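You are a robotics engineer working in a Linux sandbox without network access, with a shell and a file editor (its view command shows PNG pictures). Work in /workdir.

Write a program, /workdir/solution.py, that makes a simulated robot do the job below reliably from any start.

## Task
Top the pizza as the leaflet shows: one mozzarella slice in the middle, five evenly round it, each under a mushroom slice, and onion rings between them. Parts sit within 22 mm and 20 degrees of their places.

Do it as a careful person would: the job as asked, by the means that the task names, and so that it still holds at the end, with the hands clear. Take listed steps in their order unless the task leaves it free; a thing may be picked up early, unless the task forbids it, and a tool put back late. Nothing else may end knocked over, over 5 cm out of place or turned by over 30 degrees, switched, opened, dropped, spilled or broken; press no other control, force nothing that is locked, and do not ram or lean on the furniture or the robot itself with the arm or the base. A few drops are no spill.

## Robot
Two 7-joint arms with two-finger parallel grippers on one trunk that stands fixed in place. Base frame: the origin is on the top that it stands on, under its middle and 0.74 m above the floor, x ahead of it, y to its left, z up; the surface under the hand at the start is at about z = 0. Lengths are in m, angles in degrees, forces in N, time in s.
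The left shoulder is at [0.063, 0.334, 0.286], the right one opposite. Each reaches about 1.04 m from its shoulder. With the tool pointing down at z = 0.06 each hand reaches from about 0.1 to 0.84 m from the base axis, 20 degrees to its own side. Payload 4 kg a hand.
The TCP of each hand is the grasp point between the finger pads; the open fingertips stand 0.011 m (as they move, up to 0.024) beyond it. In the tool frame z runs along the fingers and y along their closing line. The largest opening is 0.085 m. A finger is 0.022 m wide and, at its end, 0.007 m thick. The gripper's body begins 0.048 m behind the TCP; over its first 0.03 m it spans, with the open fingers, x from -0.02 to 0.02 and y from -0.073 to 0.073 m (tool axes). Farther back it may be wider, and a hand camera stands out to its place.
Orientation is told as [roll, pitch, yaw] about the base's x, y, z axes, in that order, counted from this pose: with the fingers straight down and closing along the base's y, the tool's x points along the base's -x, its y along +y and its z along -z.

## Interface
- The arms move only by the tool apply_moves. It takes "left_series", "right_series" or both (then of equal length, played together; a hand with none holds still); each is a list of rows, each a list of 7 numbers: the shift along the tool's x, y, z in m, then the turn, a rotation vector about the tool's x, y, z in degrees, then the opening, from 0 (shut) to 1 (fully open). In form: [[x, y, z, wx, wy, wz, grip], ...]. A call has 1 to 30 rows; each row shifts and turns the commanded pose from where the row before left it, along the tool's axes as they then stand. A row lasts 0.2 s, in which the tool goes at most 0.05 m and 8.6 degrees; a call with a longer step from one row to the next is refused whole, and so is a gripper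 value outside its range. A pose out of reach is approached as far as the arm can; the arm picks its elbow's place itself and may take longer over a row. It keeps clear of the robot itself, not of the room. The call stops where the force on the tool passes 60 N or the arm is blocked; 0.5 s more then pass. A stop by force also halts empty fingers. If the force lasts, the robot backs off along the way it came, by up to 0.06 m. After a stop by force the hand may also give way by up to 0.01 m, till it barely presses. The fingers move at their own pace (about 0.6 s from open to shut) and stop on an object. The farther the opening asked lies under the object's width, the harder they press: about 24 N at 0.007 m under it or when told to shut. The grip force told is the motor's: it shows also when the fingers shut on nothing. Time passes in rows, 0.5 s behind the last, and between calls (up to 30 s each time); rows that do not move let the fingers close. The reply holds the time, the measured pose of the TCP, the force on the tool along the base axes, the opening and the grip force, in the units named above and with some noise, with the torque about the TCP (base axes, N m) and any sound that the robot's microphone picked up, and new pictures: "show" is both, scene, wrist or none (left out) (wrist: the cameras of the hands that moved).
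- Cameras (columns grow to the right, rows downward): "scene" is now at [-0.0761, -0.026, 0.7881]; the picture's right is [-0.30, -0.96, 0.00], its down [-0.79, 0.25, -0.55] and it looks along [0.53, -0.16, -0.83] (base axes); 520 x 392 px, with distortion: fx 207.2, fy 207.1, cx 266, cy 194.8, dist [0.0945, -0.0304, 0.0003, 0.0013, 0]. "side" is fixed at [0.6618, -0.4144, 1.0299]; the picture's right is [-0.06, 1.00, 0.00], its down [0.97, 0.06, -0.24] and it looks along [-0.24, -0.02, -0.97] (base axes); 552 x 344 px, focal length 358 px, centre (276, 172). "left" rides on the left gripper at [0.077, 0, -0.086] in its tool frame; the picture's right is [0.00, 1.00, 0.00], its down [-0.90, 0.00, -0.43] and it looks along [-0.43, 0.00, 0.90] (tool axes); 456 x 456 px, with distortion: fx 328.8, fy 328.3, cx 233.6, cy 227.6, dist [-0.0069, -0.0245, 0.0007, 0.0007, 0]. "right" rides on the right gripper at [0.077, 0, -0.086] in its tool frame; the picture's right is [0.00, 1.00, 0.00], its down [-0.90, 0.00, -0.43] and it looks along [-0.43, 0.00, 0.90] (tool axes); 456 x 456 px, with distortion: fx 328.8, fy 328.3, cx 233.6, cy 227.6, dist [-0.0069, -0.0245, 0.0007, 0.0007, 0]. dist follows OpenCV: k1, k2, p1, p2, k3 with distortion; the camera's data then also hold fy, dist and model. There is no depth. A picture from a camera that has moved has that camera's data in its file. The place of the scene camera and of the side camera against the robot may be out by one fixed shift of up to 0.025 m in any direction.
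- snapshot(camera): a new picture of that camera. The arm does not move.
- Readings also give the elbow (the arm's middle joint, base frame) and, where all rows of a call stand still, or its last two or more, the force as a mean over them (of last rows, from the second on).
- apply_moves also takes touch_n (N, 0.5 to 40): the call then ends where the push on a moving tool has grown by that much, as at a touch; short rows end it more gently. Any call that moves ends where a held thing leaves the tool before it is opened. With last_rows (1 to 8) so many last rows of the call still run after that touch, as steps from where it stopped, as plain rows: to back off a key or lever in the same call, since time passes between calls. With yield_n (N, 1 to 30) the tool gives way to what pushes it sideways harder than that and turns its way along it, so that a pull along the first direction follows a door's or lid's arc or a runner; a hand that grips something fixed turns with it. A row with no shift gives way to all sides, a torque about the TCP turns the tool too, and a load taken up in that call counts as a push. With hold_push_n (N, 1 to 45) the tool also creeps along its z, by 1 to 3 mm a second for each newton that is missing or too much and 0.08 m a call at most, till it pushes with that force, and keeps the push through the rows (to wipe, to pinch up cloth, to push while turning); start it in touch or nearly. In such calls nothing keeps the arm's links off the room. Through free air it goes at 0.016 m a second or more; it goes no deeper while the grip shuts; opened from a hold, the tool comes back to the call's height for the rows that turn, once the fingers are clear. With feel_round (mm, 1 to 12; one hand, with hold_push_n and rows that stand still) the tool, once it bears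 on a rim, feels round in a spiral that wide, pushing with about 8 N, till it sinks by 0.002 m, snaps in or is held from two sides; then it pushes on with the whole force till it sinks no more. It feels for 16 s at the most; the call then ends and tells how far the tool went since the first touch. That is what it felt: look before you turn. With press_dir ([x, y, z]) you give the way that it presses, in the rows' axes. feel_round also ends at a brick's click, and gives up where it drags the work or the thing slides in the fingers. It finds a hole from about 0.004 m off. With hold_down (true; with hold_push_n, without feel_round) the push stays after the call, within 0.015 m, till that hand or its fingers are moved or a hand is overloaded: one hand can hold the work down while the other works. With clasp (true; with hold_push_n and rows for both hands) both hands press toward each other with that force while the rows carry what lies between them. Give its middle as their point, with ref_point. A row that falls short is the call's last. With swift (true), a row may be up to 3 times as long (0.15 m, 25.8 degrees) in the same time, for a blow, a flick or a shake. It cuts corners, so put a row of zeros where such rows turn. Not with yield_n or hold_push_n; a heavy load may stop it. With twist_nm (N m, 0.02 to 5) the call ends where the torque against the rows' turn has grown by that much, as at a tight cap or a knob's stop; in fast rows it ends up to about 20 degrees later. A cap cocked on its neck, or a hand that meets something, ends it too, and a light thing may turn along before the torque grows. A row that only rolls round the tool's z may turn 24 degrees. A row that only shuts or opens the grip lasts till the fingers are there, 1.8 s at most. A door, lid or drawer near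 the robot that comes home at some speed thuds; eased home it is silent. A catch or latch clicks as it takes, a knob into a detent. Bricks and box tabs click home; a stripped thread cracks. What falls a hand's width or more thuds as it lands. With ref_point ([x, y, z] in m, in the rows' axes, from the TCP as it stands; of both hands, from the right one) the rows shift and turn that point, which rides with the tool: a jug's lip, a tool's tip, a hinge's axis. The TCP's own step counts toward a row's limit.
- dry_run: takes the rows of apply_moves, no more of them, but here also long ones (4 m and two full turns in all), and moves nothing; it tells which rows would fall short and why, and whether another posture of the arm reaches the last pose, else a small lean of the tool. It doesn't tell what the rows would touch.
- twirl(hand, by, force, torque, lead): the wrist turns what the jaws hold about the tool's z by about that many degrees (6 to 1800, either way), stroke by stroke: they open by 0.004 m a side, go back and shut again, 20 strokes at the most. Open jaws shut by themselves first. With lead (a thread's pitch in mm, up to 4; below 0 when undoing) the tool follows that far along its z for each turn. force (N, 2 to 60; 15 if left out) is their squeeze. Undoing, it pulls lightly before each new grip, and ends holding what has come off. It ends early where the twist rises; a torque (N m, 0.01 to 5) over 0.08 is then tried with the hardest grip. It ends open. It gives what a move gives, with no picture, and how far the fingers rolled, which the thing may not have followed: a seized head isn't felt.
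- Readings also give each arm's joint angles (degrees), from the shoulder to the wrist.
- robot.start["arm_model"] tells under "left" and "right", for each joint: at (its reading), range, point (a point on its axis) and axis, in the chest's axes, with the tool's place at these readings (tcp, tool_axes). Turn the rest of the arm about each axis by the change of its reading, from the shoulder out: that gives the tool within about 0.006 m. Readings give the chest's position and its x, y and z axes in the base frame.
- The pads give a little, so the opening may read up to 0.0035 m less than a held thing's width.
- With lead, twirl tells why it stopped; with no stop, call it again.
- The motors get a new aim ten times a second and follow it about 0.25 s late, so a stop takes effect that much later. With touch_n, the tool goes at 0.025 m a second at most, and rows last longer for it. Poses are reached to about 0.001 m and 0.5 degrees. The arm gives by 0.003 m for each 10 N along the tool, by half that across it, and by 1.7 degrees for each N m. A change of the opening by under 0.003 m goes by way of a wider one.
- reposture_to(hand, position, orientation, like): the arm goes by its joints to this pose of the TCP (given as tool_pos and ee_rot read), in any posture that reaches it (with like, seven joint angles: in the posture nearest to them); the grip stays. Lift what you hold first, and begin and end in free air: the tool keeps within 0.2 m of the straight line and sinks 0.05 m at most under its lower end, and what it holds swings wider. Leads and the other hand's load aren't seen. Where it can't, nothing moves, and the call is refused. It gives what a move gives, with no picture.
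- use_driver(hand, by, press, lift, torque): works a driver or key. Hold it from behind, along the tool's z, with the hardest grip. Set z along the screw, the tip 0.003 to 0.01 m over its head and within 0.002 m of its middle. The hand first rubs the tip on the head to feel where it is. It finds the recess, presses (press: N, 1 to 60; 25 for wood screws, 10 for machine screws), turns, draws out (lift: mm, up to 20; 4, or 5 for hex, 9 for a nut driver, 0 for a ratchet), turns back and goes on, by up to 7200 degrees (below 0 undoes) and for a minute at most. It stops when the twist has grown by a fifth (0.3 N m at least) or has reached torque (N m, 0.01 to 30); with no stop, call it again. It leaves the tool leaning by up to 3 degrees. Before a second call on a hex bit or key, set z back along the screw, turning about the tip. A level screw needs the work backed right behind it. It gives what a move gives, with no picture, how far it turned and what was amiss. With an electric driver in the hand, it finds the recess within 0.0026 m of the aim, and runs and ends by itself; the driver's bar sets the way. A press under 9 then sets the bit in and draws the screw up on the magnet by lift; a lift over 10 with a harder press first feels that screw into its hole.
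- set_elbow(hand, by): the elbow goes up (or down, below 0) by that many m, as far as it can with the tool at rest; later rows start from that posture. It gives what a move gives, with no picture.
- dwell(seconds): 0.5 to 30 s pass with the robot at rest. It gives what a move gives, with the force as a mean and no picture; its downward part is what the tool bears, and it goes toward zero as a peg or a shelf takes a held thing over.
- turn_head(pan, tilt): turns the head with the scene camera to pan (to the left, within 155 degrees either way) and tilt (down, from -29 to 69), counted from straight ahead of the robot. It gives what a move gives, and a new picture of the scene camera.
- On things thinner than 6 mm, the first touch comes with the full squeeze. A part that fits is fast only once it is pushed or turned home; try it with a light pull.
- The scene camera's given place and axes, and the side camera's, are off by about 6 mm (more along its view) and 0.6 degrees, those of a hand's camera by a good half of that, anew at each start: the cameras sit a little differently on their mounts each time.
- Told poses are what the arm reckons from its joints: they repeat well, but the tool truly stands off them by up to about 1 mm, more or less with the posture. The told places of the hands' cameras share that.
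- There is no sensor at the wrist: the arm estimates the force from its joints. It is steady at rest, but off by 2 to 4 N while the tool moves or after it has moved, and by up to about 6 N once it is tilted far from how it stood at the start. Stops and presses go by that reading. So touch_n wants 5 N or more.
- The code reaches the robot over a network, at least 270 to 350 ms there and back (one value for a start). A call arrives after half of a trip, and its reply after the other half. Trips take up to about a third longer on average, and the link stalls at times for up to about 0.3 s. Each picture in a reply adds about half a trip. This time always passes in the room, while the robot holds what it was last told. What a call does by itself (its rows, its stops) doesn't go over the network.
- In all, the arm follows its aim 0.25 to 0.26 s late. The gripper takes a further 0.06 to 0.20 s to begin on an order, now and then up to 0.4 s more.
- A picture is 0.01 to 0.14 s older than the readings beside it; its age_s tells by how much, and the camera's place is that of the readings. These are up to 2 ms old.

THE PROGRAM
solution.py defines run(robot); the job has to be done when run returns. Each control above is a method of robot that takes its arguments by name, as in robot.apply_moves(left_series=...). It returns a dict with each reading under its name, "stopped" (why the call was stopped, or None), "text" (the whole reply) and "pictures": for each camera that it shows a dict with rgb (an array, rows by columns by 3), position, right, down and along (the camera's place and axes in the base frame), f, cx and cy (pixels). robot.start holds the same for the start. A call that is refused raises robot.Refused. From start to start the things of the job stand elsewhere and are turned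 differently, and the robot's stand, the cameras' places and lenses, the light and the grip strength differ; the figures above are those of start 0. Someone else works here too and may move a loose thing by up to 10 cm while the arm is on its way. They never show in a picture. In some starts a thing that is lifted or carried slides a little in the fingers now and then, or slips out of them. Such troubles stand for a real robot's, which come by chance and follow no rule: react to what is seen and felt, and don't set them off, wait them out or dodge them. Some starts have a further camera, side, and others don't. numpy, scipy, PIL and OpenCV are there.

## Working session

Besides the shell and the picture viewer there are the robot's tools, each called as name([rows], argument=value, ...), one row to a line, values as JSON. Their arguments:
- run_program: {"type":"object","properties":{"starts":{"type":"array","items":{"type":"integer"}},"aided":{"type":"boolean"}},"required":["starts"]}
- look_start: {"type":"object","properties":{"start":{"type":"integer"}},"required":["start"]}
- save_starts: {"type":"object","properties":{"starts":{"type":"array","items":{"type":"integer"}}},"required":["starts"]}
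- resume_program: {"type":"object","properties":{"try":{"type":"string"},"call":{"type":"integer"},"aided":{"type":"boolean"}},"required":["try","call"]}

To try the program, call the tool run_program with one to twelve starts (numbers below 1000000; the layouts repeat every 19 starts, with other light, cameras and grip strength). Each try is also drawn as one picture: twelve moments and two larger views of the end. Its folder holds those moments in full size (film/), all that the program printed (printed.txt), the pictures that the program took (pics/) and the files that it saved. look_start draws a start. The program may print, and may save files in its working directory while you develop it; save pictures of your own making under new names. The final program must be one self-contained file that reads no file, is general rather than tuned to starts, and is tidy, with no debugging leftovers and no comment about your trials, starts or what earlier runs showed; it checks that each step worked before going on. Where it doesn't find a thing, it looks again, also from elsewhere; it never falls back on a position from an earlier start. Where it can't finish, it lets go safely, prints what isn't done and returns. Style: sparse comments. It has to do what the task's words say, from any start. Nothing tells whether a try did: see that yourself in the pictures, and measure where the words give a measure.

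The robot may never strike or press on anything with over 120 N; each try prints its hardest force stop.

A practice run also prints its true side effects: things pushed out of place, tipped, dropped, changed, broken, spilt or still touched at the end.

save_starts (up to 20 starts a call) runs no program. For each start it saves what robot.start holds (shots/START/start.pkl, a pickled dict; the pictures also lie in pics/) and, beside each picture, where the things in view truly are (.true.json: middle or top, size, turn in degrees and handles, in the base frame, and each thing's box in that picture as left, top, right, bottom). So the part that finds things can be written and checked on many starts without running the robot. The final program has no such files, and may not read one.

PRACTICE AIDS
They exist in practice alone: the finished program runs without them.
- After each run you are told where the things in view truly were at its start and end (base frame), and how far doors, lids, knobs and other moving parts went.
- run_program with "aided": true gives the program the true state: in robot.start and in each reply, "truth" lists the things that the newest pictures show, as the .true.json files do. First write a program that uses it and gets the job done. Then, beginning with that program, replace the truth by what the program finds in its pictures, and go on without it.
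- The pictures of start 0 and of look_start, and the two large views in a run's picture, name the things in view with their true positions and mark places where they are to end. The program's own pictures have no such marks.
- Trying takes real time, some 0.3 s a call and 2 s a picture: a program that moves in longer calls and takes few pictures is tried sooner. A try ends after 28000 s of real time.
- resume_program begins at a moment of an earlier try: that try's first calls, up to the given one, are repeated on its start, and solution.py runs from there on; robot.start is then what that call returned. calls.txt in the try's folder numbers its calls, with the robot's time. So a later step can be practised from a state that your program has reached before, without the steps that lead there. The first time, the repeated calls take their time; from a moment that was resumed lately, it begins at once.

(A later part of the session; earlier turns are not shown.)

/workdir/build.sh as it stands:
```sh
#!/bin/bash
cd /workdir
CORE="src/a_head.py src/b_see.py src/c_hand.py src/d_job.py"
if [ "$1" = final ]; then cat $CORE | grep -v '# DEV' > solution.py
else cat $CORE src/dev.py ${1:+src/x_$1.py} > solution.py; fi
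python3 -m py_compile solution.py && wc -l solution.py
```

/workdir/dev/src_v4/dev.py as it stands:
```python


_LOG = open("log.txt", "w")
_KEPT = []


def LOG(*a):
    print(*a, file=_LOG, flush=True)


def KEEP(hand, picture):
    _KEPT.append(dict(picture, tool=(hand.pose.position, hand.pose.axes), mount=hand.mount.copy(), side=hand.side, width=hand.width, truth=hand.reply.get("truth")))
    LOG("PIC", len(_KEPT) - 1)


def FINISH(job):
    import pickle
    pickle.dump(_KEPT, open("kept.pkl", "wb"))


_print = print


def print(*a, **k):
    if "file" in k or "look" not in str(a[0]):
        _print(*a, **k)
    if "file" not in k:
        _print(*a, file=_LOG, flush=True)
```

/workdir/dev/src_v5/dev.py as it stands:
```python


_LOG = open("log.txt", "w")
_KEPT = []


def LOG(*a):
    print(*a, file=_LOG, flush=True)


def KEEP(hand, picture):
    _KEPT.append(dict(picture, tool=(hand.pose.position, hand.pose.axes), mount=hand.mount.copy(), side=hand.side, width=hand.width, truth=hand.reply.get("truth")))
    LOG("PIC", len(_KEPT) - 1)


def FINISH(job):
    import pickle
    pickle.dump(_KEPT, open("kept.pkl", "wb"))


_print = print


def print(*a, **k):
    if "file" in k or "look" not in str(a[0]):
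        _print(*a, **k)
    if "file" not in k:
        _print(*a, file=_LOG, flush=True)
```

View /tmp/last.png

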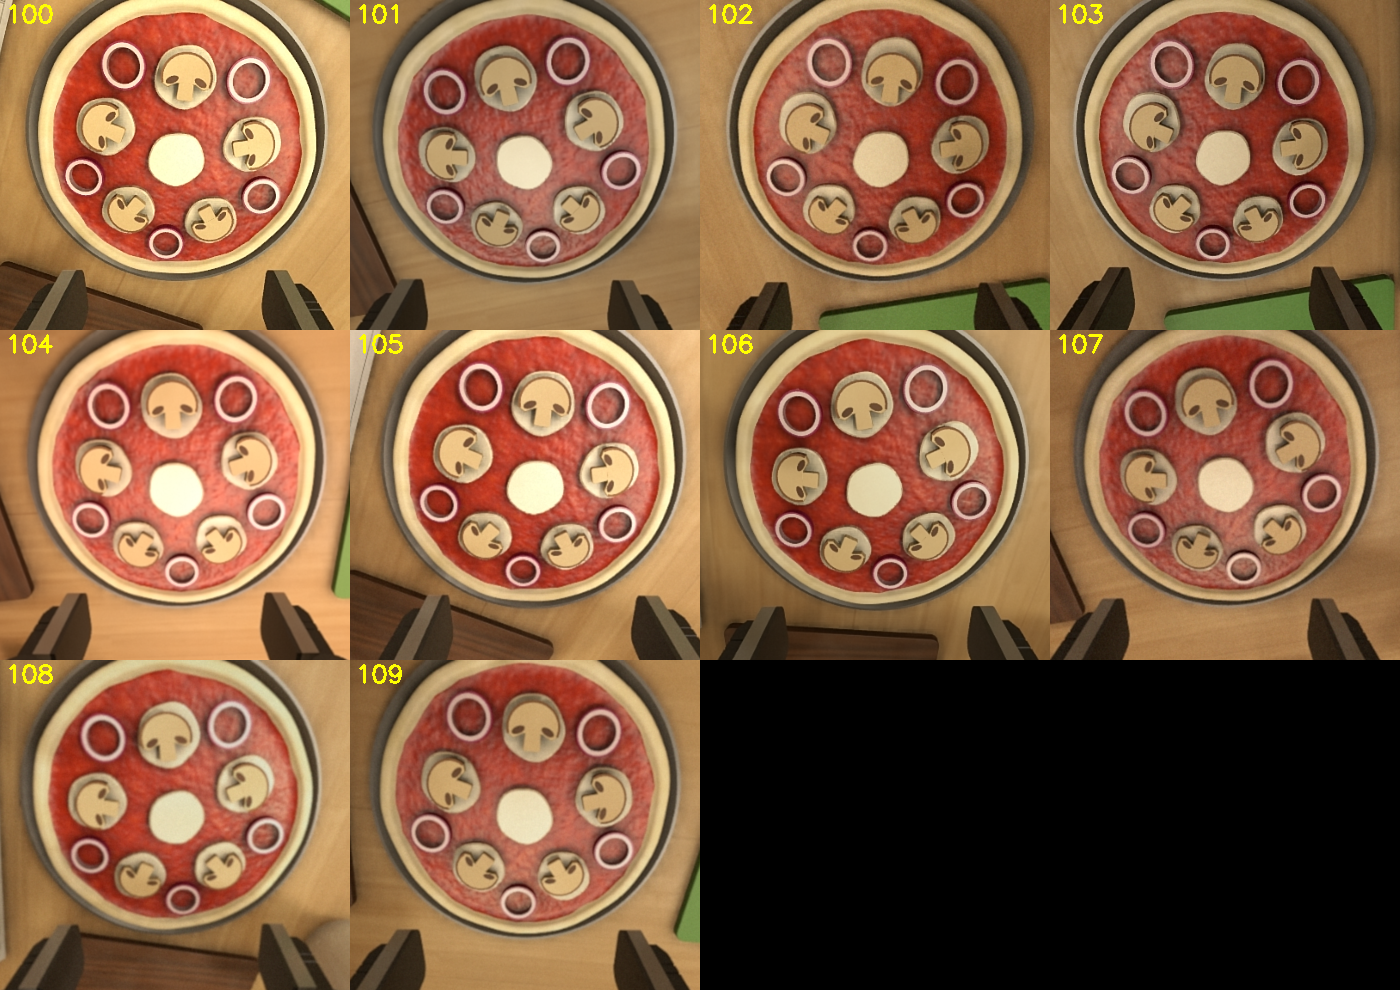

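run_program(starts=[110,111,112,113,114,115,116,117,118], aided=false)

```text
start 110: the program ran to its end; ended at 526 s after 217 calls; force stops 0; side effects: none; picture: runs/032_start110/film.png
truly, at the start (base frame, m): pizza base middle [0.344, 0.027, 0.008], turned -94.0 degrees; mozzarella slice middle [0.248, 0.343, 0.017], turned 117.0 degrees; mozzarella slice middle [0.258, 0.256, 0.017], turned -176.0 degrees; mozzarella slice middle [0.337, 0.354, 0.017], turned -109.0 degrees; mozzarella slice middle [0.347, 0.266, 0.017], turned -42.0 degrees; mozzarella slice middle [0.426, 0.364, 0.017], turned 25.0 degrees; mozzarella slice middle [0.436, 0.277, 0.017], turned 92.0 degrees; mushroom slice middle [0.263, -0.182, 0.017], turned 110.0 degrees; mushroom slice middle [0.262, -0.249, 0.017], turned 177.0 degrees; mushroom slice middle [0.262, -0.318, 0.017], turned -116.0 degrees; mushroom slice middle [0.334, -0.182, 0.017], turned -49.0 degrees; mushroom slice middle [0.334, -0.25, 0.017], turned 18.0 degrees; onion ring middle [0.406, -0.182, 0.017], turned 110.0 degrees; onion ring middle [0.406, -0.25, 0.017], turned 177.0 degrees; onion ring middle [0.406, -0.318, 0.017], turned -116.0 degrees; onion ring middle [0.478, -0.182, 0.017], turned -49.0 degrees
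truly, at the end (base frame, m): pizza base middle [0.344, 0.027, 0.008], turned -94.0 degrees; mozzarella slice middle [0.367, 0.098, 0.015], turned -95.0 degrees; mozzarella slice middle [0.284, -0.018, 0.015], turned -91.0 degrees; mozzarella slice middle [0.419, 0.028, 0.015], turned -83.0 degrees; mozzarella slice middle [0.342, 0.03, 0.015], turned -90.0 degrees; mozzarella slice middle [0.283, 0.073, 0.015], turned -92.0 degrees; mozzarella slice middle [0.368, -0.043, 0.015], turned -93.0 degrees; mushroom slice middle [0.284, -0.016, 0.024], turned 126.0 degrees; mushroom slice middle [0.366, -0.045, 0.024], turned -162.0 degrees; mushroom slice middle [0.418, 0.028, 0.024], turned -90.0 degrees; mushroom slice middle [0.368, 0.1, 0.024], turned -18.0 degrees; mushroom slice middle [0.284, 0.071, 0.024], turned 54.0 degrees; onion ring middle [0.248, 0.028, 0.015], turned 92.0 degrees; onion ring middle [0.422, 0.083, 0.015], turned -162.0 degrees; onion ring middle [0.422, -0.028, 0.015], turned -77.0 degrees; onion ring middle [0.314, -0.064, 0.015], turned -43.0 degrees
The mozzarella slice slipped out of the fingers; looking for it.
The pizza is topped.

start 111: the program ran to its end; ended at 507 s after 210 calls; force stops 0; side effects: none; picture: runs/032_start111/film.png
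truly, at the start (base frame, m): pizza base middle [0.37, 0.03, 0.008], turned -90.0 degrees; mozzarella slice middle [0.242, 0.348, 0.017], turned 115.0 degrees; mozzarella slice middle [0.25, 0.261, 0.017], turned -178.0 degrees; mozzarella slice middle [0.331, 0.356, 0.017], turned -111.0 degrees; mozzarella slice middle [0.339, 0.269, 0.017], turned -44.0 degrees; mozzarella slice middle [0.421, 0.364, 0.017], turned 23.0 degrees; mozzarella slice middle [0.429, 0.277, 0.017], turned 90.0 degrees; mushroom slice middle [0.255, -0.2, 0.017], turned 113.0 degrees; mushroom slice middle [0.257, -0.268, 0.017], turned 180.0 degrees; mushroom slice middle [0.26, -0.336, 0.017], turned -113.0 degrees; mushroom slice middle [0.326, -0.198, 0.017], turned -46.0 degrees; mushroom slice middle [0.329, -0.266, 0.017], turned 21.0 degrees; onion ring middle [0.398, -0.194, 0.017], turned 113.0 degrees; onion ring middle [0.401, -0.262, 0.017], turned 180.0 degrees; onion ring middle [0.404, -0.33, 0.017], turned -113.0 degrees; onion ring middle [0.47, -0.191, 0.017], turned -46.0 degrees
truly, at the end (base frame, m): pizza base middle [0.37, 0.03, 0.008], turned -90.0 degrees; mozzarella slice middle [0.309, -0.013, 0.015], turned -88.0 degrees; mozzarella slice middle [0.309, 0.074, 0.015], turned -88.0 degrees; mozzarella slice middle [0.393, 0.102, 0.015], turned -87.0 degrees; mozzarella slice middle [0.368, 0.032, 0.015], turned -93.0 degrees; mozzarella slice middle [0.446, 0.032, 0.015], turned -94.0 degrees; mozzarella slice middle [0.394, -0.041, 0.015], turned -86.0 degrees; mushroom slice middle [0.311, -0.013, 0.024], turned 126.0 degrees; mushroom slice middle [0.395, -0.043, 0.024], turned -162.0 degrees; mushroom slice middle [0.446, 0.03, 0.024], turned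 -91.0 degrees; mushroom slice middle [0.394, 0.102, 0.024], turned -18.0 degrees; mushroom slice middle [0.31, 0.074, 0.024], turned 54.0 degrees; onion ring middle [0.45, 0.086, 0.015], turned 134.0 degrees; onion ring middle [0.276, 0.03, 0.015], turned 179.0 degrees; onion ring middle [0.448, -0.025, 0.015], turned -75.0 degrees; onion ring middle [0.342, -0.062, 0.015], turned -34.0 degrees
The pizza is topped.

start 112: the program ran to its end; ended at 490 s after 203 calls; force stops 0; side effects: none; picture: runs/032_start112/film.png
truly, at the start (base frame, m): pizza base middle [0.346, 0.027, 0.008], turned -88.0 degrees; mozzarella slice middle [0.278, 0.362, 0.017], turned 102.0 degrees; mozzarella slice middle [0.266, 0.275, 0.017], turned 169.0 degrees; mozzarella slice middle [0.367, 0.35, 0.017], turned -124.0 degrees; mozzarella slice middle [0.355, 0.263, 0.017], turned -57.0 degrees; mozzarella slice middle [0.456, 0.338, 0.017], turned 10.0 degrees; mozzarella slice middle [0.445, 0.251, 0.017], turned 77.0 degrees; mushroom slice middle [0.257, -0.198, 0.017], turned 110.0 degrees; mushroom slice middle [0.257, -0.265, 0.017], turned 177.0 degrees; mushroom slice middle [0.257, -0.334, 0.017], turned -116.0 degrees; mushroom slice middle [0.328, -0.198, 0.017], turned -49.0 degrees; mushroom slice middle [0.329, -0.266, 0.017], turned 18.0 degrees; onion ring middle [0.4, -0.197, 0.017], turned 110.0 degrees; onion ring middle [0.401, -0.265, 0.017], turned 177.0 degrees; onion ring middle [0.401, -0.333, 0.017], turned -116.0 degrees; onion ring middle [0.472, -0.196, 0.017], turned -49.0 degrees
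truly, at the end (base frame, m): pizza base middle [0.346, 0.027, 0.008], turned -88.0 degrees; mozzarella slice middle [0.285, -0.015, 0.015], turned -95.0 degrees; mozzarella slice middle [0.369, 0.1, 0.015], turned -96.0 degrees; mozzarella slice middle [0.422, 0.028, 0.015], turned -94.0 degrees; mozzarella slice middle [0.346, 0.028, 0.015], turned -93.0 degrees; mozzarella slice middle [0.285, 0.074, 0.015], turned -94.0 degrees; mozzarella slice middle [0.37, -0.044, 0.015], turned -96.0 degrees; mushroom slice middle [0.286, -0.017, 0.024], turned 126.0 degrees; mushroom slice middle [0.369, -0.045, 0.024], turned -162.0 degrees; mushroom slice middle [0.422, 0.027, 0.024], turned -90.0 degrees; mushroom slice middle [0.369, 0.099, 0.024], turned -18.0 degrees; mushroom slice middle [0.286, 0.07, 0.024], turned 53.0 degrees; onion ring middle [0.251, 0.026, 0.015], turned 96.0 degrees; onion ring middle [0.424, 0.083, 0.015], turned -161.0 degrees; onion ring middle [0.424, -0.029, 0.015], turned -75.0 degrees; onion ring middle [0.316, -0.064, 0.015], turned -34.0 degrees
The pizza is topped.

start 113: the program ran to its end; ended at 482 s after 202 calls; force stops 0; side effects: none; picture: runs/032_start113/film.png
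truly, at the start (base frame, m): pizza base middle [0.345, 0.034, 0.008], turned -89.0 degrees; mozzarella slice middle [0.285, 0.346, 0.017], turned 111.0 degrees; mozzarella slice middle [0.288, 0.258, 0.017], turned 178.0 degrees; mozzarella slice middle [0.375, 0.348, 0.017], turned -115.0 degrees; mozzarella slice middle [0.378, 0.26, 0.017], turned -48.0 degrees; mozzarella slice middle [0.481, 0.348, 0.017], turned 154.0 degrees; mozzarella slice middle [0.468, 0.262, 0.017], turned 86.0 degrees; mushroom slice middle [0.263, -0.182, 0.017], turned 110.0 degrees; mushroom slice middle [0.262, -0.249, 0.017], turned 177.0 degrees; mushroom slice middle [0.262, -0.318, 0.017], turned -116.0 degrees; mushroom slice middle [0.334, -0.182, 0.017], turned -49.0 degrees; mushroom slice middle [0.334, -0.25, 0.017], turned 18.0 degrees; onion ring middle [0.406, -0.182, 0.017], turned 110.0 degrees; onion ring middle [0.406, -0.25, 0.017], turned 177.0 degrees; onion ring middle [0.406, -0.318, 0.017], turned -116.0 degrees; onion ring middle [0.478, -0.182, 0.017], turned -49.0 degrees
truly, at the end (base frame, m): pizza base middle [0.345, 0.034, 0.008], turned -89.0 degrees; mozzarella slice middle [0.286, -0.01, 0.015], turned -91.0 degrees; mozzarella slice middle [0.369, 0.104, 0.015], turned -90.0 degrees; mozzarella slice middle [0.284, 0.078, 0.015], turned -86.0 degrees; mozzarella slice middle [0.344, 0.035, 0.015], turned -92.0 degrees; mozzarella slice middle [0.42, 0.032, 0.015], turned -95.0 degrees; mozzarella slice middle [0.368, -0.036, 0.015], turned -97.0 degrees; mushroom slice middle [0.284, -0.01, 0.024], turned 126.0 degrees; mushroom slice middle [0.367, -0.037, 0.024], turned -163.0 degrees; mushroom slice middle [0.421, 0.032, 0.024], turned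 -91.0 degrees; mushroom slice middle [0.368, 0.103, 0.024], turned -19.0 degrees; mushroom slice middle [0.287, 0.079, 0.024], turned 53.0 degrees; onion ring middle [0.249, 0.034, 0.015], turned 157.0 degrees; onion ring middle [0.424, 0.089, 0.015], turned -163.0 degrees; onion ring middle [0.423, -0.023, 0.015], turned -78.0 degrees; onion ring middle [0.315, -0.058, 0.015], turned -22.0 degrees
The pizza is topped.

start 114: the program ran to its end; ended at 458 s after 198 calls; force stops 0; side effects: none; picture: runs/032_start114/film.png
truly, at the start (base frame, m): pizza base middle [0.487, -0.336, 0.008], turned -43.0 degrees; mozzarella slice middle [0.207, -0.161, 0.017], turned 154.0 degrees; mozzarella slice middle [0.268, -0.224, 0.017], turned -139.0 degrees; mozzarella slice middle [0.271, -0.098, 0.017], turned -72.0 degrees; mozzarella slice middle [0.333, -0.161, 0.017], turned -5.0 degrees; mozzarella slice middle [0.336, -0.035, 0.017], turned 62.0 degrees; mozzarella slice middle [0.397, -0.098, 0.017], turned 129.0 degrees; mushroom slice middle [0.569, -0.559, 0.017], turned 157.0 degrees; mushroom slice middle [0.618, -0.606, 0.017], turned -136.0 degrees; mushroom slice middle [0.667, -0.653, 0.017], turned -69.0 degrees; mushroom slice middle [0.618, -0.508, 0.017], turned -2.0 degrees; mushroom slice middle [0.668, -0.554, 0.017], turned 65.0 degrees; onion ring middle [0.668, -0.455, 0.017], turned 157.0 degrees; onion ring middle [0.717, -0.501, 0.017], turned -136.0 degrees; onion ring middle [0.767, -0.548, 0.017], turned -69.0 degrees; onion ring middle [0.717, -0.402, 0.017], turned -2.0 degrees
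truly, at the end (base frame, m): pizza base middle [0.487, -0.336, 0.008], turned -43.0 degrees; mozzarella slice middle [0.476, -0.408, 0.015], turned -49.0 degrees; mozzarella slice middle [0.452, -0.268, 0.015], turned -49.0 degrees; mozzarella slice middle [0.539, -0.282, 0.015], turned -41.0 degrees; mozzarella slice middle [0.481, -0.336, 0.015], turned -47.0 degrees; mozzarella slice middle [0.412, -0.346, 0.015], turned -40.0 degrees; mozzarella slice middle [0.553, -0.37, 0.015], turned -48.0 degrees; mushroom slice middle [0.475, -0.41, 0.024], turned 171.0 degrees; mushroom slice middle [0.555, -0.369, 0.024], turned -117.0 degrees; mushroom slice middle [0.54, -0.283, 0.024], turned -45.0 degrees; mushroom slice middle [0.453, -0.269, 0.024], turned 27.0 degrees; mushroom slice middle [0.413, -0.348, 0.024], turned 99.0 degrees; onion ring middle [0.402, -0.292, 0.015], turned -154.0 degrees; onion ring middle [0.532, -0.42, 0.015], turned -123.0 degrees; onion ring middle [0.501, -0.24, 0.015], turned -62.0 degrees; onion ring middle [0.581, -0.321, 0.015], turned 6.0 degrees
The pizza is topped.

start 115: the program ran to its end; ended at 521 s after 213 calls; force stops 0; side effects: none; picture: runs/032_start115/film.png
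truly, at the start (base frame, m): pizza base middle [0.346, 0.039, 0.008], turned -88.0 degrees; mozzarella slice middle [0.272, 0.362, 0.017], turned 107.0 degrees; mozzarella slice middle [0.267, 0.275, 0.017], turned 174.0 degrees; mozzarella slice middle [0.362, 0.357, 0.017], turned -119.0 degrees; mozzarella slice middle [0.357, 0.269, 0.017], turned -52.0 degrees; mozzarella slice middle [0.452, 0.352, 0.017], turned 15.0 degrees; mozzarella slice middle [0.446, 0.264, 0.017], turned 82.0 degrees; mushroom slice middle [0.262, -0.182, 0.017], turned 110.0 degrees; mushroom slice middle [0.262, -0.25, 0.017], turned 177.0 degrees; mushroom slice middle [0.262, -0.318, 0.017], turned -116.0 degrees; mushroom slice middle [0.334, -0.182, 0.017], turned -49.0 degrees; mushroom slice middle [0.334, -0.25, 0.017], turned 18.0 degrees; onion ring middle [0.406, -0.182, 0.017], turned 110.0 degrees; onion ring middle [0.406, -0.25, 0.017], turned 177.0 degrees; onion ring middle [0.406, -0.318, 0.017], turned -116.0 degrees; onion ring middle [0.478, -0.182, 0.017], turned -49.0 degrees
truly, at the end (base frame, m): pizza base middle [0.346, 0.039, 0.008], turned -88.0 degrees; mozzarella slice middle [0.288, -0.005, 0.015], turned -96.0 degrees; mozzarella slice middle [0.369, 0.109, 0.015], turned -86.0 degrees; mozzarella slice middle [0.421, 0.037, 0.015], turned -93.0 degrees; mozzarella slice middle [0.345, 0.04, 0.015], turned -93.0 degrees; mozzarella slice middle [0.285, 0.084, 0.015], turned -84.0 degrees; mozzarella slice middle [0.369, -0.033, 0.015], turned -93.0 degrees; mushroom slice middle [0.286, -0.006, 0.024], turned 126.0 degrees; mushroom slice middle [0.368, -0.032, 0.024], turned -162.0 degrees; mushroom slice middle [0.421, 0.038, 0.024],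 turned -90.0 degrees; mushroom slice middle [0.368, 0.109, 0.024], turned -18.0 degrees; mushroom slice middle [0.286, 0.082, 0.024], turned 54.0 degrees; onion ring middle [0.251, 0.037, 0.015], turned 155.0 degrees; onion ring middle [0.316, 0.129, 0.015], turned -153.0 degrees; onion ring middle [0.423, -0.018, 0.015], turned -77.0 degrees; onion ring middle [0.316, -0.052, 0.015], turned -23.0 degrees
The pizza is topped.

start 116: the program ran to its end; ended at 494 s after 206 calls; force stops 0; side effects: none; picture: runs/032_start116/film.png
truly, at the start (base frame, m): pizza base middle [0.365, 0.029, 0.008], turned -89.0 degrees; mozzarella slice middle [0.253, 0.335, 0.017], turned 110.0 degrees; mozzarella slice middle [0.254, 0.247, 0.017], turned 177.0 degrees; mozzarella slice middle [0.343, 0.336, 0.017], turned -116.0 degrees; mozzarella slice middle [0.344, 0.248, 0.017], turned -49.0 degrees; mozzarella slice middle [0.433, 0.337, 0.017], turned 18.0 degrees; mozzarella slice middle [0.434, 0.249, 0.017], turned 85.0 degrees; mushroom slice middle [0.264, -0.18, 0.017], turned 110.0 degrees; mushroom slice middle [0.263, -0.248, 0.017], turned 177.0 degrees; mushroom slice middle [0.263, -0.316, 0.017], turned -116.0 degrees; mushroom slice middle [0.335, -0.181, 0.017], turned -49.0 degrees; mushroom slice middle [0.336, -0.249, 0.017], turned 18.0 degrees; onion ring middle [0.408, -0.181, 0.017], turned 110.0 degrees; onion ring middle [0.407, -0.249, 0.017], turned 177.0 degrees; onion ring middle [0.407, -0.317, 0.017], turned -116.0 degrees; onion ring middle [0.48, -0.181, 0.017], turned -49.0 degrees
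truly, at the end (base frame, m): pizza base middle [0.365, 0.029, 0.008], turned -89.0 degrees; mozzarella slice middle [0.387, 0.099, 0.015], turned -86.0 degrees; mozzarella slice middle [0.303, -0.013, 0.015], turned -89.0 degrees; mozzarella slice middle [0.44, 0.029, 0.015], turned -87.0 degrees; mozzarella slice middle [0.364, 0.029, 0.015], turned -91.0 degrees; mozzarella slice middle [0.304, 0.074, 0.015], turned -92.0 degrees; mozzarella slice middle [0.388, -0.044, 0.015], turned -87.0 degrees; mushroom slice middle [0.305, -0.014, 0.024], turned 126.0 degrees; mushroom slice middle [0.387, -0.044, 0.024], turned -162.0 degrees; mushroom slice middle [0.44, 0.027, 0.024], turned -90.0 degrees; mushroom slice middle [0.389, 0.101, 0.024], turned -18.0 degrees; mushroom slice middle [0.303, 0.074, 0.024], turned 54.0 degrees; onion ring middle [0.443, 0.083, 0.015], turned 129.0 degrees; onion ring middle [0.27, 0.032, 0.015], turned -134.0 degrees; onion ring middle [0.443, -0.027, 0.015], turned -78.0 degrees; onion ring middle [0.335, -0.064, 0.015], turned -37.0 degrees
The pizza is topped.

start 117: the program ran to its end; ended at 463 s after 194 calls; force stops 0; side effects: none; picture: runs/032_start117/film.png
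truly, at the start (base frame, m): pizza base middle [0.399, -0.246, 0.008], turned -45.0 degrees; mozzarella slice middle [0.126, -0.087, 0.017], turned 157.0 degrees; mozzarella slice middle [0.19, -0.147, 0.017], turned -136.0 degrees; mozzarella slice middle [0.188, -0.021, 0.017], turned -69.0 degrees; mozzarella slice middle [0.251, -0.082, 0.017], turned -2.0 degrees; mozzarella slice middle [0.249, 0.044, 0.017], turned 65.0 degrees; mozzarella slice middle [0.313, -0.016, 0.017], turned 132.0 degrees; mushroom slice middle [0.491, -0.473, 0.017], turned 155.0 degrees; mushroom slice middle [0.538, -0.521, 0.017], turned -138.0 degrees; mushroom slice middle [0.586, -0.57, 0.017], turned -71.0 degrees; mushroom slice middle [0.542, -0.423, 0.017], turned -4.0 degrees; mushroom slice middle [0.59, -0.471, 0.017], turned 63.0 degrees; onion ring middle [0.593, -0.372, 0.017], turned 155.0 degrees; onion ring middle [0.641, -0.42, 0.017], turned -138.0 degrees; onion ring middle [0.689, -0.468, 0.017], turned -71.0 degrees; onion ring middle [0.643, -0.321, 0.017], turned -4.0 degrees
truly, at the end (base frame, m): pizza base middle [0.399, -0.246, 0.008], turned -45.0 degrees; mozzarella slice middle [0.388, -0.319, 0.015], turned -46.0 degrees; mozzarella slice middle [0.365, -0.179, 0.015], turned -45.0 degrees; mozzarella slice middle [0.453, -0.193, 0.015], turned -47.0 degrees; mozzarella slice middle [0.403, -0.244, 0.015], turned -48.0 degrees; mozzarella slice middle [0.325, -0.256, 0.015], turned -44.0 degrees; mozzarella slice middle [0.465, -0.279, 0.015], turned -45.0 degrees; mushroom slice middle [0.389, -0.319, 0.024], turned 170.0 degrees; mushroom slice middle [0.465, -0.281, 0.024], turned -118.0 degrees; mushroom slice middle [0.454, -0.194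, 0.024], turned -45.0 degrees; mushroom slice middle [0.366, -0.179, 0.024], turned 27.0 degrees; mushroom slice middle [0.325, -0.257, 0.024], turned 99.0 degrees; onion ring middle [0.331, -0.314, 0.015], turned 135.0 degrees; onion ring middle [0.443, -0.332, 0.015], turned -126.0 degrees; onion ring middle [0.314, -0.202, 0.015], turned -22.0 degrees; onion ring middle [0.495, -0.231, 0.015], turned 7.0 degrees
The pizza is topped.

start 118: the program ran to its end; ended at 962 s after 361 calls; force stops 0; side effects: topping mushroom1 broken; topping mushroom2 broken; topping mushroom4 broken; picture: runs/032_start118/film.png
truly, at the start (base frame, m): pizza base middle [0.417, -0.247, 0.008], turned -45.0 degrees; mozzarella slice middle [0.117, -0.116, 0.017], turned 159.0 degrees; mozzarella slice middle [0.183, -0.174, 0.017], turned -134.0 degrees; mozzarella slice middle [0.177, -0.048, 0.017], turned -67.0 degrees; mozzarella slice middle [0.243, -0.106, 0.017], turned 0.0 degrees; mozzarella slice middle [0.236, 0.019, 0.017], turned 67.0 degrees; mozzarella slice middle [0.302, -0.039, 0.017], turned 134.0 degrees; mushroom slice middle [0.491, -0.473, 0.017], turned 155.0 degrees; mushroom slice middle [0.538, -0.521, 0.017], turned -138.0 degrees; mushroom slice middle [0.586, -0.57, 0.017], turned -71.0 degrees; mushroom slice middle [0.542, -0.423, 0.017], turned -4.0 degrees; mushroom slice middle [0.59, -0.471, 0.017], turned 63.0 degrees; onion ring middle [0.593, -0.372, 0.017], turned 155.0 degrees; onion ring middle [0.641, -0.42, 0.017], turned -138.0 degrees; onion ring middle [0.689, -0.468, 0.017], turned -71.0 degrees; onion ring middle [0.643, -0.321, 0.017], turned -4.0 degrees
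truly, at the end (base frame, m): pizza base middle [0.417, -0.247, 0.008], turned -45.0 degrees; mozzarella slice middle [0.408, -0.323, 0.015], turned -48.0 degrees; mozzarella slice middle [0.382, -0.182, 0.015], turned -40.0 degrees; mozzarella slice middle [0.471, -0.194, 0.015], turned -46.0 degrees; mozzarella slice middle [0.414, -0.25, 0.015], turned -42.0 degrees; mozzarella slice middle [0.345, -0.26, 0.015], turned -50.0 degrees; mozzarella slice middle [0.485, -0.283, 0.015], turned -50.0 degrees; mushroom slice middle [0.407, -0.322, 0.024], turned 173.0 degrees; mushroom slice middle [0.542, -0.526, 0.017], turned -137.0 degrees; mushroom slice middle [0.471, -0.195, 0.024], turned -44.0 degrees; mushroom slice middle [0.385, -0.181, 0.024], turned 27.0 degrees; mushroom slice middle [0.344, -0.261, 0.024], turned 99.0 degrees; onion ring middle [0.592, -0.375, 0.017], turned 156.0 degrees; onion ring middle [0.641, -0.423, 0.017], turned -137.0 degrees; onion ring middle [0.69, -0.47, 0.017], turned -70.0 degrees; onion ring middle [0.642, -0.324, 0.017], turned -3.0 degrees
The mushroom slice could not be gripped; looking again.
The mushroom slice could not be gripped; looking again.
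The mushroom slice could not be gripped; looking again.
The mushroom slice could not be gripped; looking again.
Stopping: no further mushroom slice was found within reach
Not done: 3 x mushroom slice not in place.
Not done: 5 x onion ring not in place.
```

```bash
cd /workdir && wc -l runs/032_start118/calls.txt && sed -n 78,175p runs/032_start118/calls.txt | cut -c1-260
```

```text
361 runs/032_start118/calls.txt
78 205.0 s apply_moves
79 207.8 s apply_moves
80 209.2 s apply_moves
81 213.4 s apply_moves
82 216.7 s apply_moves
83 217.9 s apply_moves
84 218.3 s dry_run
85 220.9 s apply_moves
86 224.5 s set_elbow
87 224.8 s dry_run
88 227.3 s apply_moves
89 229.6 s dry_run
90 230.0 s dry_run
91 235.7 s apply_moves
92 238.7 s apply_moves
93 239.9 s apply_moves
94 241.8 s apply_moves
95 245.7 s apply_moves
96 248.4 s apply_moves
97 250.2 s apply_moves
98 250.5 s dry_run
99 253.0 s apply_moves
100 255.4 s set_elbow
101 256.3 s dry_run
102 256.7 s dry_run
103 260.1 s apply_moves
104 263.0 s apply_moves
105 264.2 s apply_moves
106 265.6 s apply_moves
107 266.8 s apply_moves
108 268.3 s apply_moves
109 268.6 s dry_run
110 270.8 s apply_moves
111 271.4 s dry_run
112 275.6 s apply_moves
113 281.4 s set_elbow
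114 281.9 s dry_run
115 282.2 s dry_run
116 284.7 s apply_moves
117 287.5 s apply_moves
118 288.7 s apply_moves
119 290.7 s apply_moves
120 292.2 s dwell
121 293.5 s apply_moves
122 294.9 s apply_moves
123 295.3 s dry_run
124 297.5 s apply_moves
125 298.0 s dry_run
126 303.2 s apply_moves
127 309.5 s dry_run
128 311.9 s apply_moves
129 312.4 s dry_run
130 317.1 s apply_moves
131 323.4 s dry_run
132 325.2 s apply_moves
133 325.8 s dry_run
134 330.4 s apply_moves
135 336.1 s dry_run
136 338.3 s apply_moves
137 338.9 s dry_run
138 343.5 s apply_moves
139 349.1 s dry_run
140 351.0 s apply_moves
141 351.5 s dry_run
142 356.1 s apply_moves
143 361.9 s dry_run
144 364.1 s apply_moves
145 364.6 s dry_run
146 369.2 s apply_moves
147 376.6 s set_elbow
148 377.1 s dry_run
149 377.4 s dry_run
150 380.1 s apply_moves
151 382.9 s apply_moves
152 384.1 s apply_moves
153 386.0 s apply_moves
154 390.7 s apply_moves
155 393.9 s apply_moves
156 395.3 s apply_moves
157 395.7 s dry_run
158 398.1 s apply_moves
159 400.1 s dry_run
160 400.4 s dry_run
161 403.2 s apply_moves
162 406.0 s apply_moves
163 407.3 s apply_moves
164 408.7 s apply_moves
165 410.2 s dwell
166 411.6 s apply_moves
167 413.1 s apply_moves
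168 413.4 s dry_run
169 415.6 s apply_moves
170 416.1 s dry_run
171 421.0 s apply_moves
172 427.0 s dry_run
173 430.7 s apply_moves
174 431.2 s dry_run
175 435.8 s apply_moves
```

View /workdir/runs/032_start118/film.png

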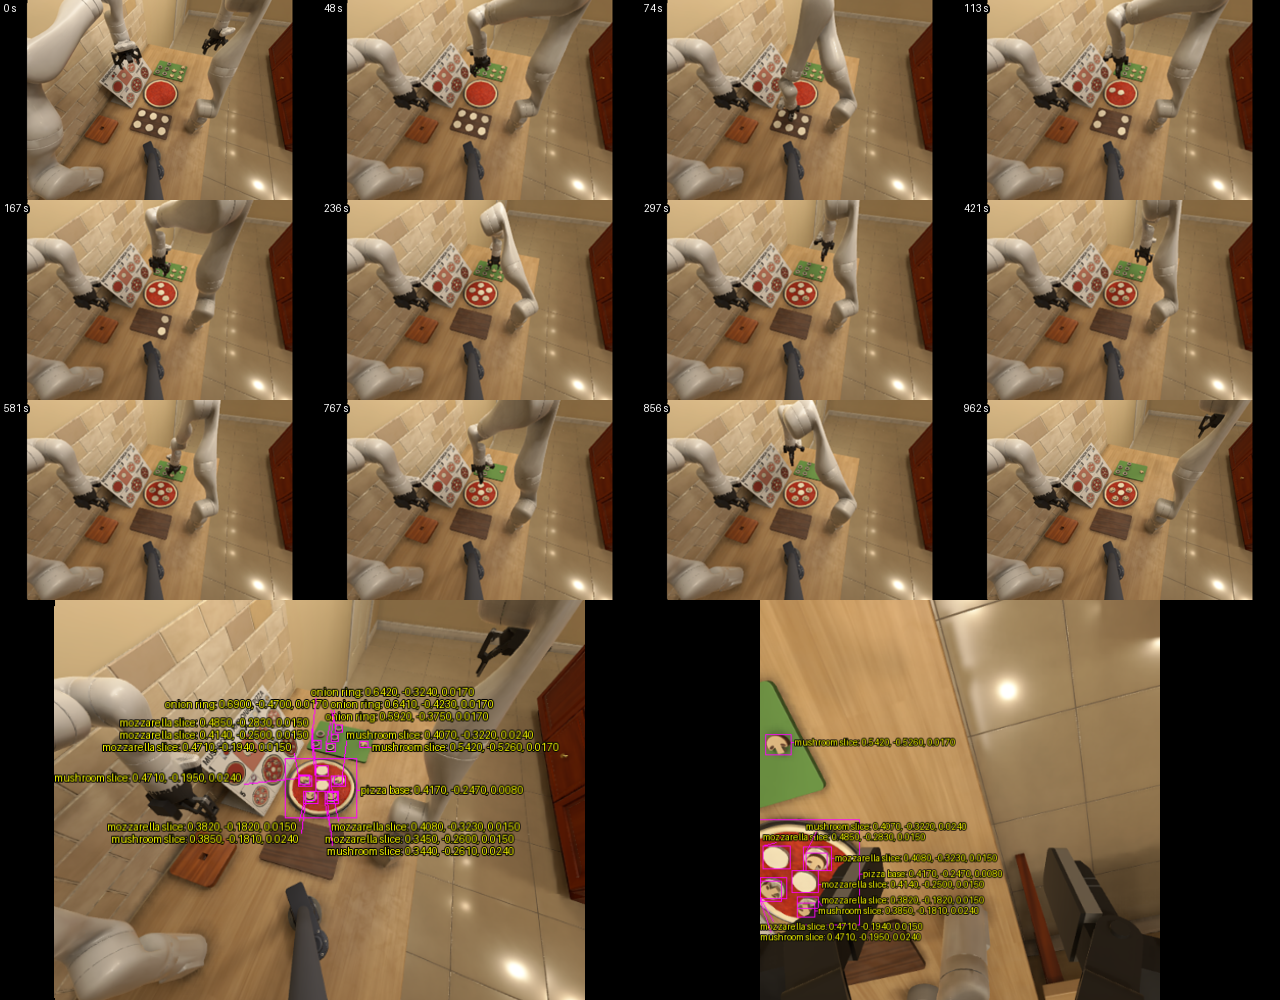

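```bash
cd /workdir && cp solution.py dev/final_v1.py && ./build.sh && cat src/x_grips.py && ls runs/032_start118/pics | grep png | sed -n 20,50p | tr '\n' ' '
```

```text
1427 solution.py


VARIANTS = [(52.6, 59.6), (56.6, 63.6), (52.6, 58.6), (54.6, 61.6), (56.6, 62.6)]


def run(robot):
    rng = np.random.default_rng()
    job = Job(robot)
    job.prepare()
    job.survey(job.boards[MUSHROOM])
    job.survey(job.boards[MUSHROOM])
    slots = [s for s in SLOTS if s.step == 3]
    done = []
    for first, second in VARIANTS:
        job.survey(job.boards[MUSHROOM])
        part = [p for p in sorted(job.known(MUSHROOM), key=lambda p: p.top[0]) if all(apart(p.top, q) > 0.025 for q in done)][0]
        plan = job.choose([part], slots)
        hand, out = plan.hand, []
        for i in range(60):
            if i % 10 == 0:
                if not job.aim(plan, 0.06) or hand.lower(plan.pick) > 0.002:
                    out.append((0, 0, 0))
                    break
            hand.set_fingers(0.070)
            side = plan.pick.raised(rng.uniform(-0.0006, 0.0006), plan.pick.axes[:, 1])
            hand.go(side.raised(0.004), side, opening=first / 1000)
            if second:
                hand.set_fingers(second / 1000)
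            t = hand.reply["clock"]
            hand.set_fingers(0.0395)
            out.append((1000 * hand.width, hand.squeeze, hand.reply["clock"] - t))
            bad = out[-1][0] < 40.9 or out[-1][1] > 17
            if bad or i % 10 == 9:
                hand.set_fingers(0.06)
                hand.go(plan.pick.raised(0.02), pace=0.01)
            if bad:
                break
        done.append(plan.part.top)
        LOG("SWEEP", first, second, "n", len(out), " ".join("%.1f/%.0f" % x[:2] if abs(x[0] - out[0][0]) > 0.1 or abs(x[1] - out[0][1]) > 1.6 or x is out[0] else "." for x in out))
070_right.png 074_right.png 078_right.png 083_right.png 088_right.png 093_right.png 098_right.png 103_right.png 107_right.png 111_right.png 115_right.png 118_right.png 123_right.png 128_right.png 132_right.png 140_right.png 142_right.png 147_right.png 155_right.png 158_right.png 160_right.png 162_right.png 165_right.png 167_right.png 170_right.png 172_right.png 174_right.png 176_right.png 179_right.png 181_right.png 186_right.png 
```

run_program(starts=[118], aided=true)

```text
start 118: the program ran to its end; ended at 903 s after 334 calls; force stops 0; side effects: topping mushroom3 broken; picture: runs/033_start118/film.png
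truly, at the start (base frame, m): pizza base middle [0.417, -0.247, 0.008], turned -45.0 degrees; mozzarella slice middle [0.117, -0.116, 0.017], turned 159.0 degrees; mozzarella slice middle [0.183, -0.174, 0.017], turned -134.0 degrees; mozzarella slice middle [0.177, -0.048, 0.017], turned -67.0 degrees; mozzarella slice middle [0.243, -0.106, 0.017], turned 0.0 degrees; mozzarella slice middle [0.236, 0.019, 0.017], turned 67.0 degrees; mozzarella slice middle [0.302, -0.039, 0.017], turned 134.0 degrees; mushroom slice middle [0.491, -0.473, 0.017], turned 155.0 degrees; mushroom slice middle [0.538, -0.521, 0.017], turned -138.0 degrees; mushroom slice middle [0.586, -0.57, 0.017], turned -71.0 degrees; mushroom slice middle [0.542, -0.423, 0.017], turned -4.0 degrees; mushroom slice middle [0.59, -0.471, 0.017], turned 63.0 degrees; onion ring middle [0.593, -0.372, 0.017], turned 155.0 degrees; onion ring middle [0.641, -0.42, 0.017], turned -138.0 degrees; onion ring middle [0.689, -0.468, 0.017], turned -71.0 degrees; onion ring middle [0.643, -0.321, 0.017], turned -4.0 degrees
truly, at the end (base frame, m): pizza base middle [0.417, -0.248, 0.008], turned -45.0 degrees; mozzarella slice middle [0.407, -0.322, 0.015], turned -47.0 degrees; mozzarella slice middle [0.383, -0.182, 0.015], turned -50.0 degrees; mozzarella slice middle [0.476, -0.199, 0.015], turned -48.0 degrees; mozzarella slice middle [0.414, -0.249, 0.015], turned -40.0 degrees; mozzarella slice middle [0.344, -0.26, 0.015], turned -48.0 degrees; mozzarella slice middle [0.484, -0.282, 0.015], turned -51.0 degrees; mushroom slice middle [0.406, -0.321, 0.024], turned 171.0 degrees; mushroom slice middle [0.486, -0.283, 0.024], turned -117.0 degrees; mushroom slice middle [0.47, -0.196,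 0.024], turned -45.0 degrees; mushroom slice middle [0.384, -0.183, 0.024], turned 27.0 degrees; mushroom slice middle [0.344, -0.26, 0.024], turned 99.0 degrees; onion ring middle [0.35, -0.318, 0.015], turned 139.0 degrees; onion ring middle [0.432, -0.153, 0.015], turned -116.0 degrees; onion ring middle [0.461, -0.333, 0.015], turned -57.0 degrees; onion ring middle [0.512, -0.234, 0.015], turned 18.0 degrees
The pizza is topped.
```

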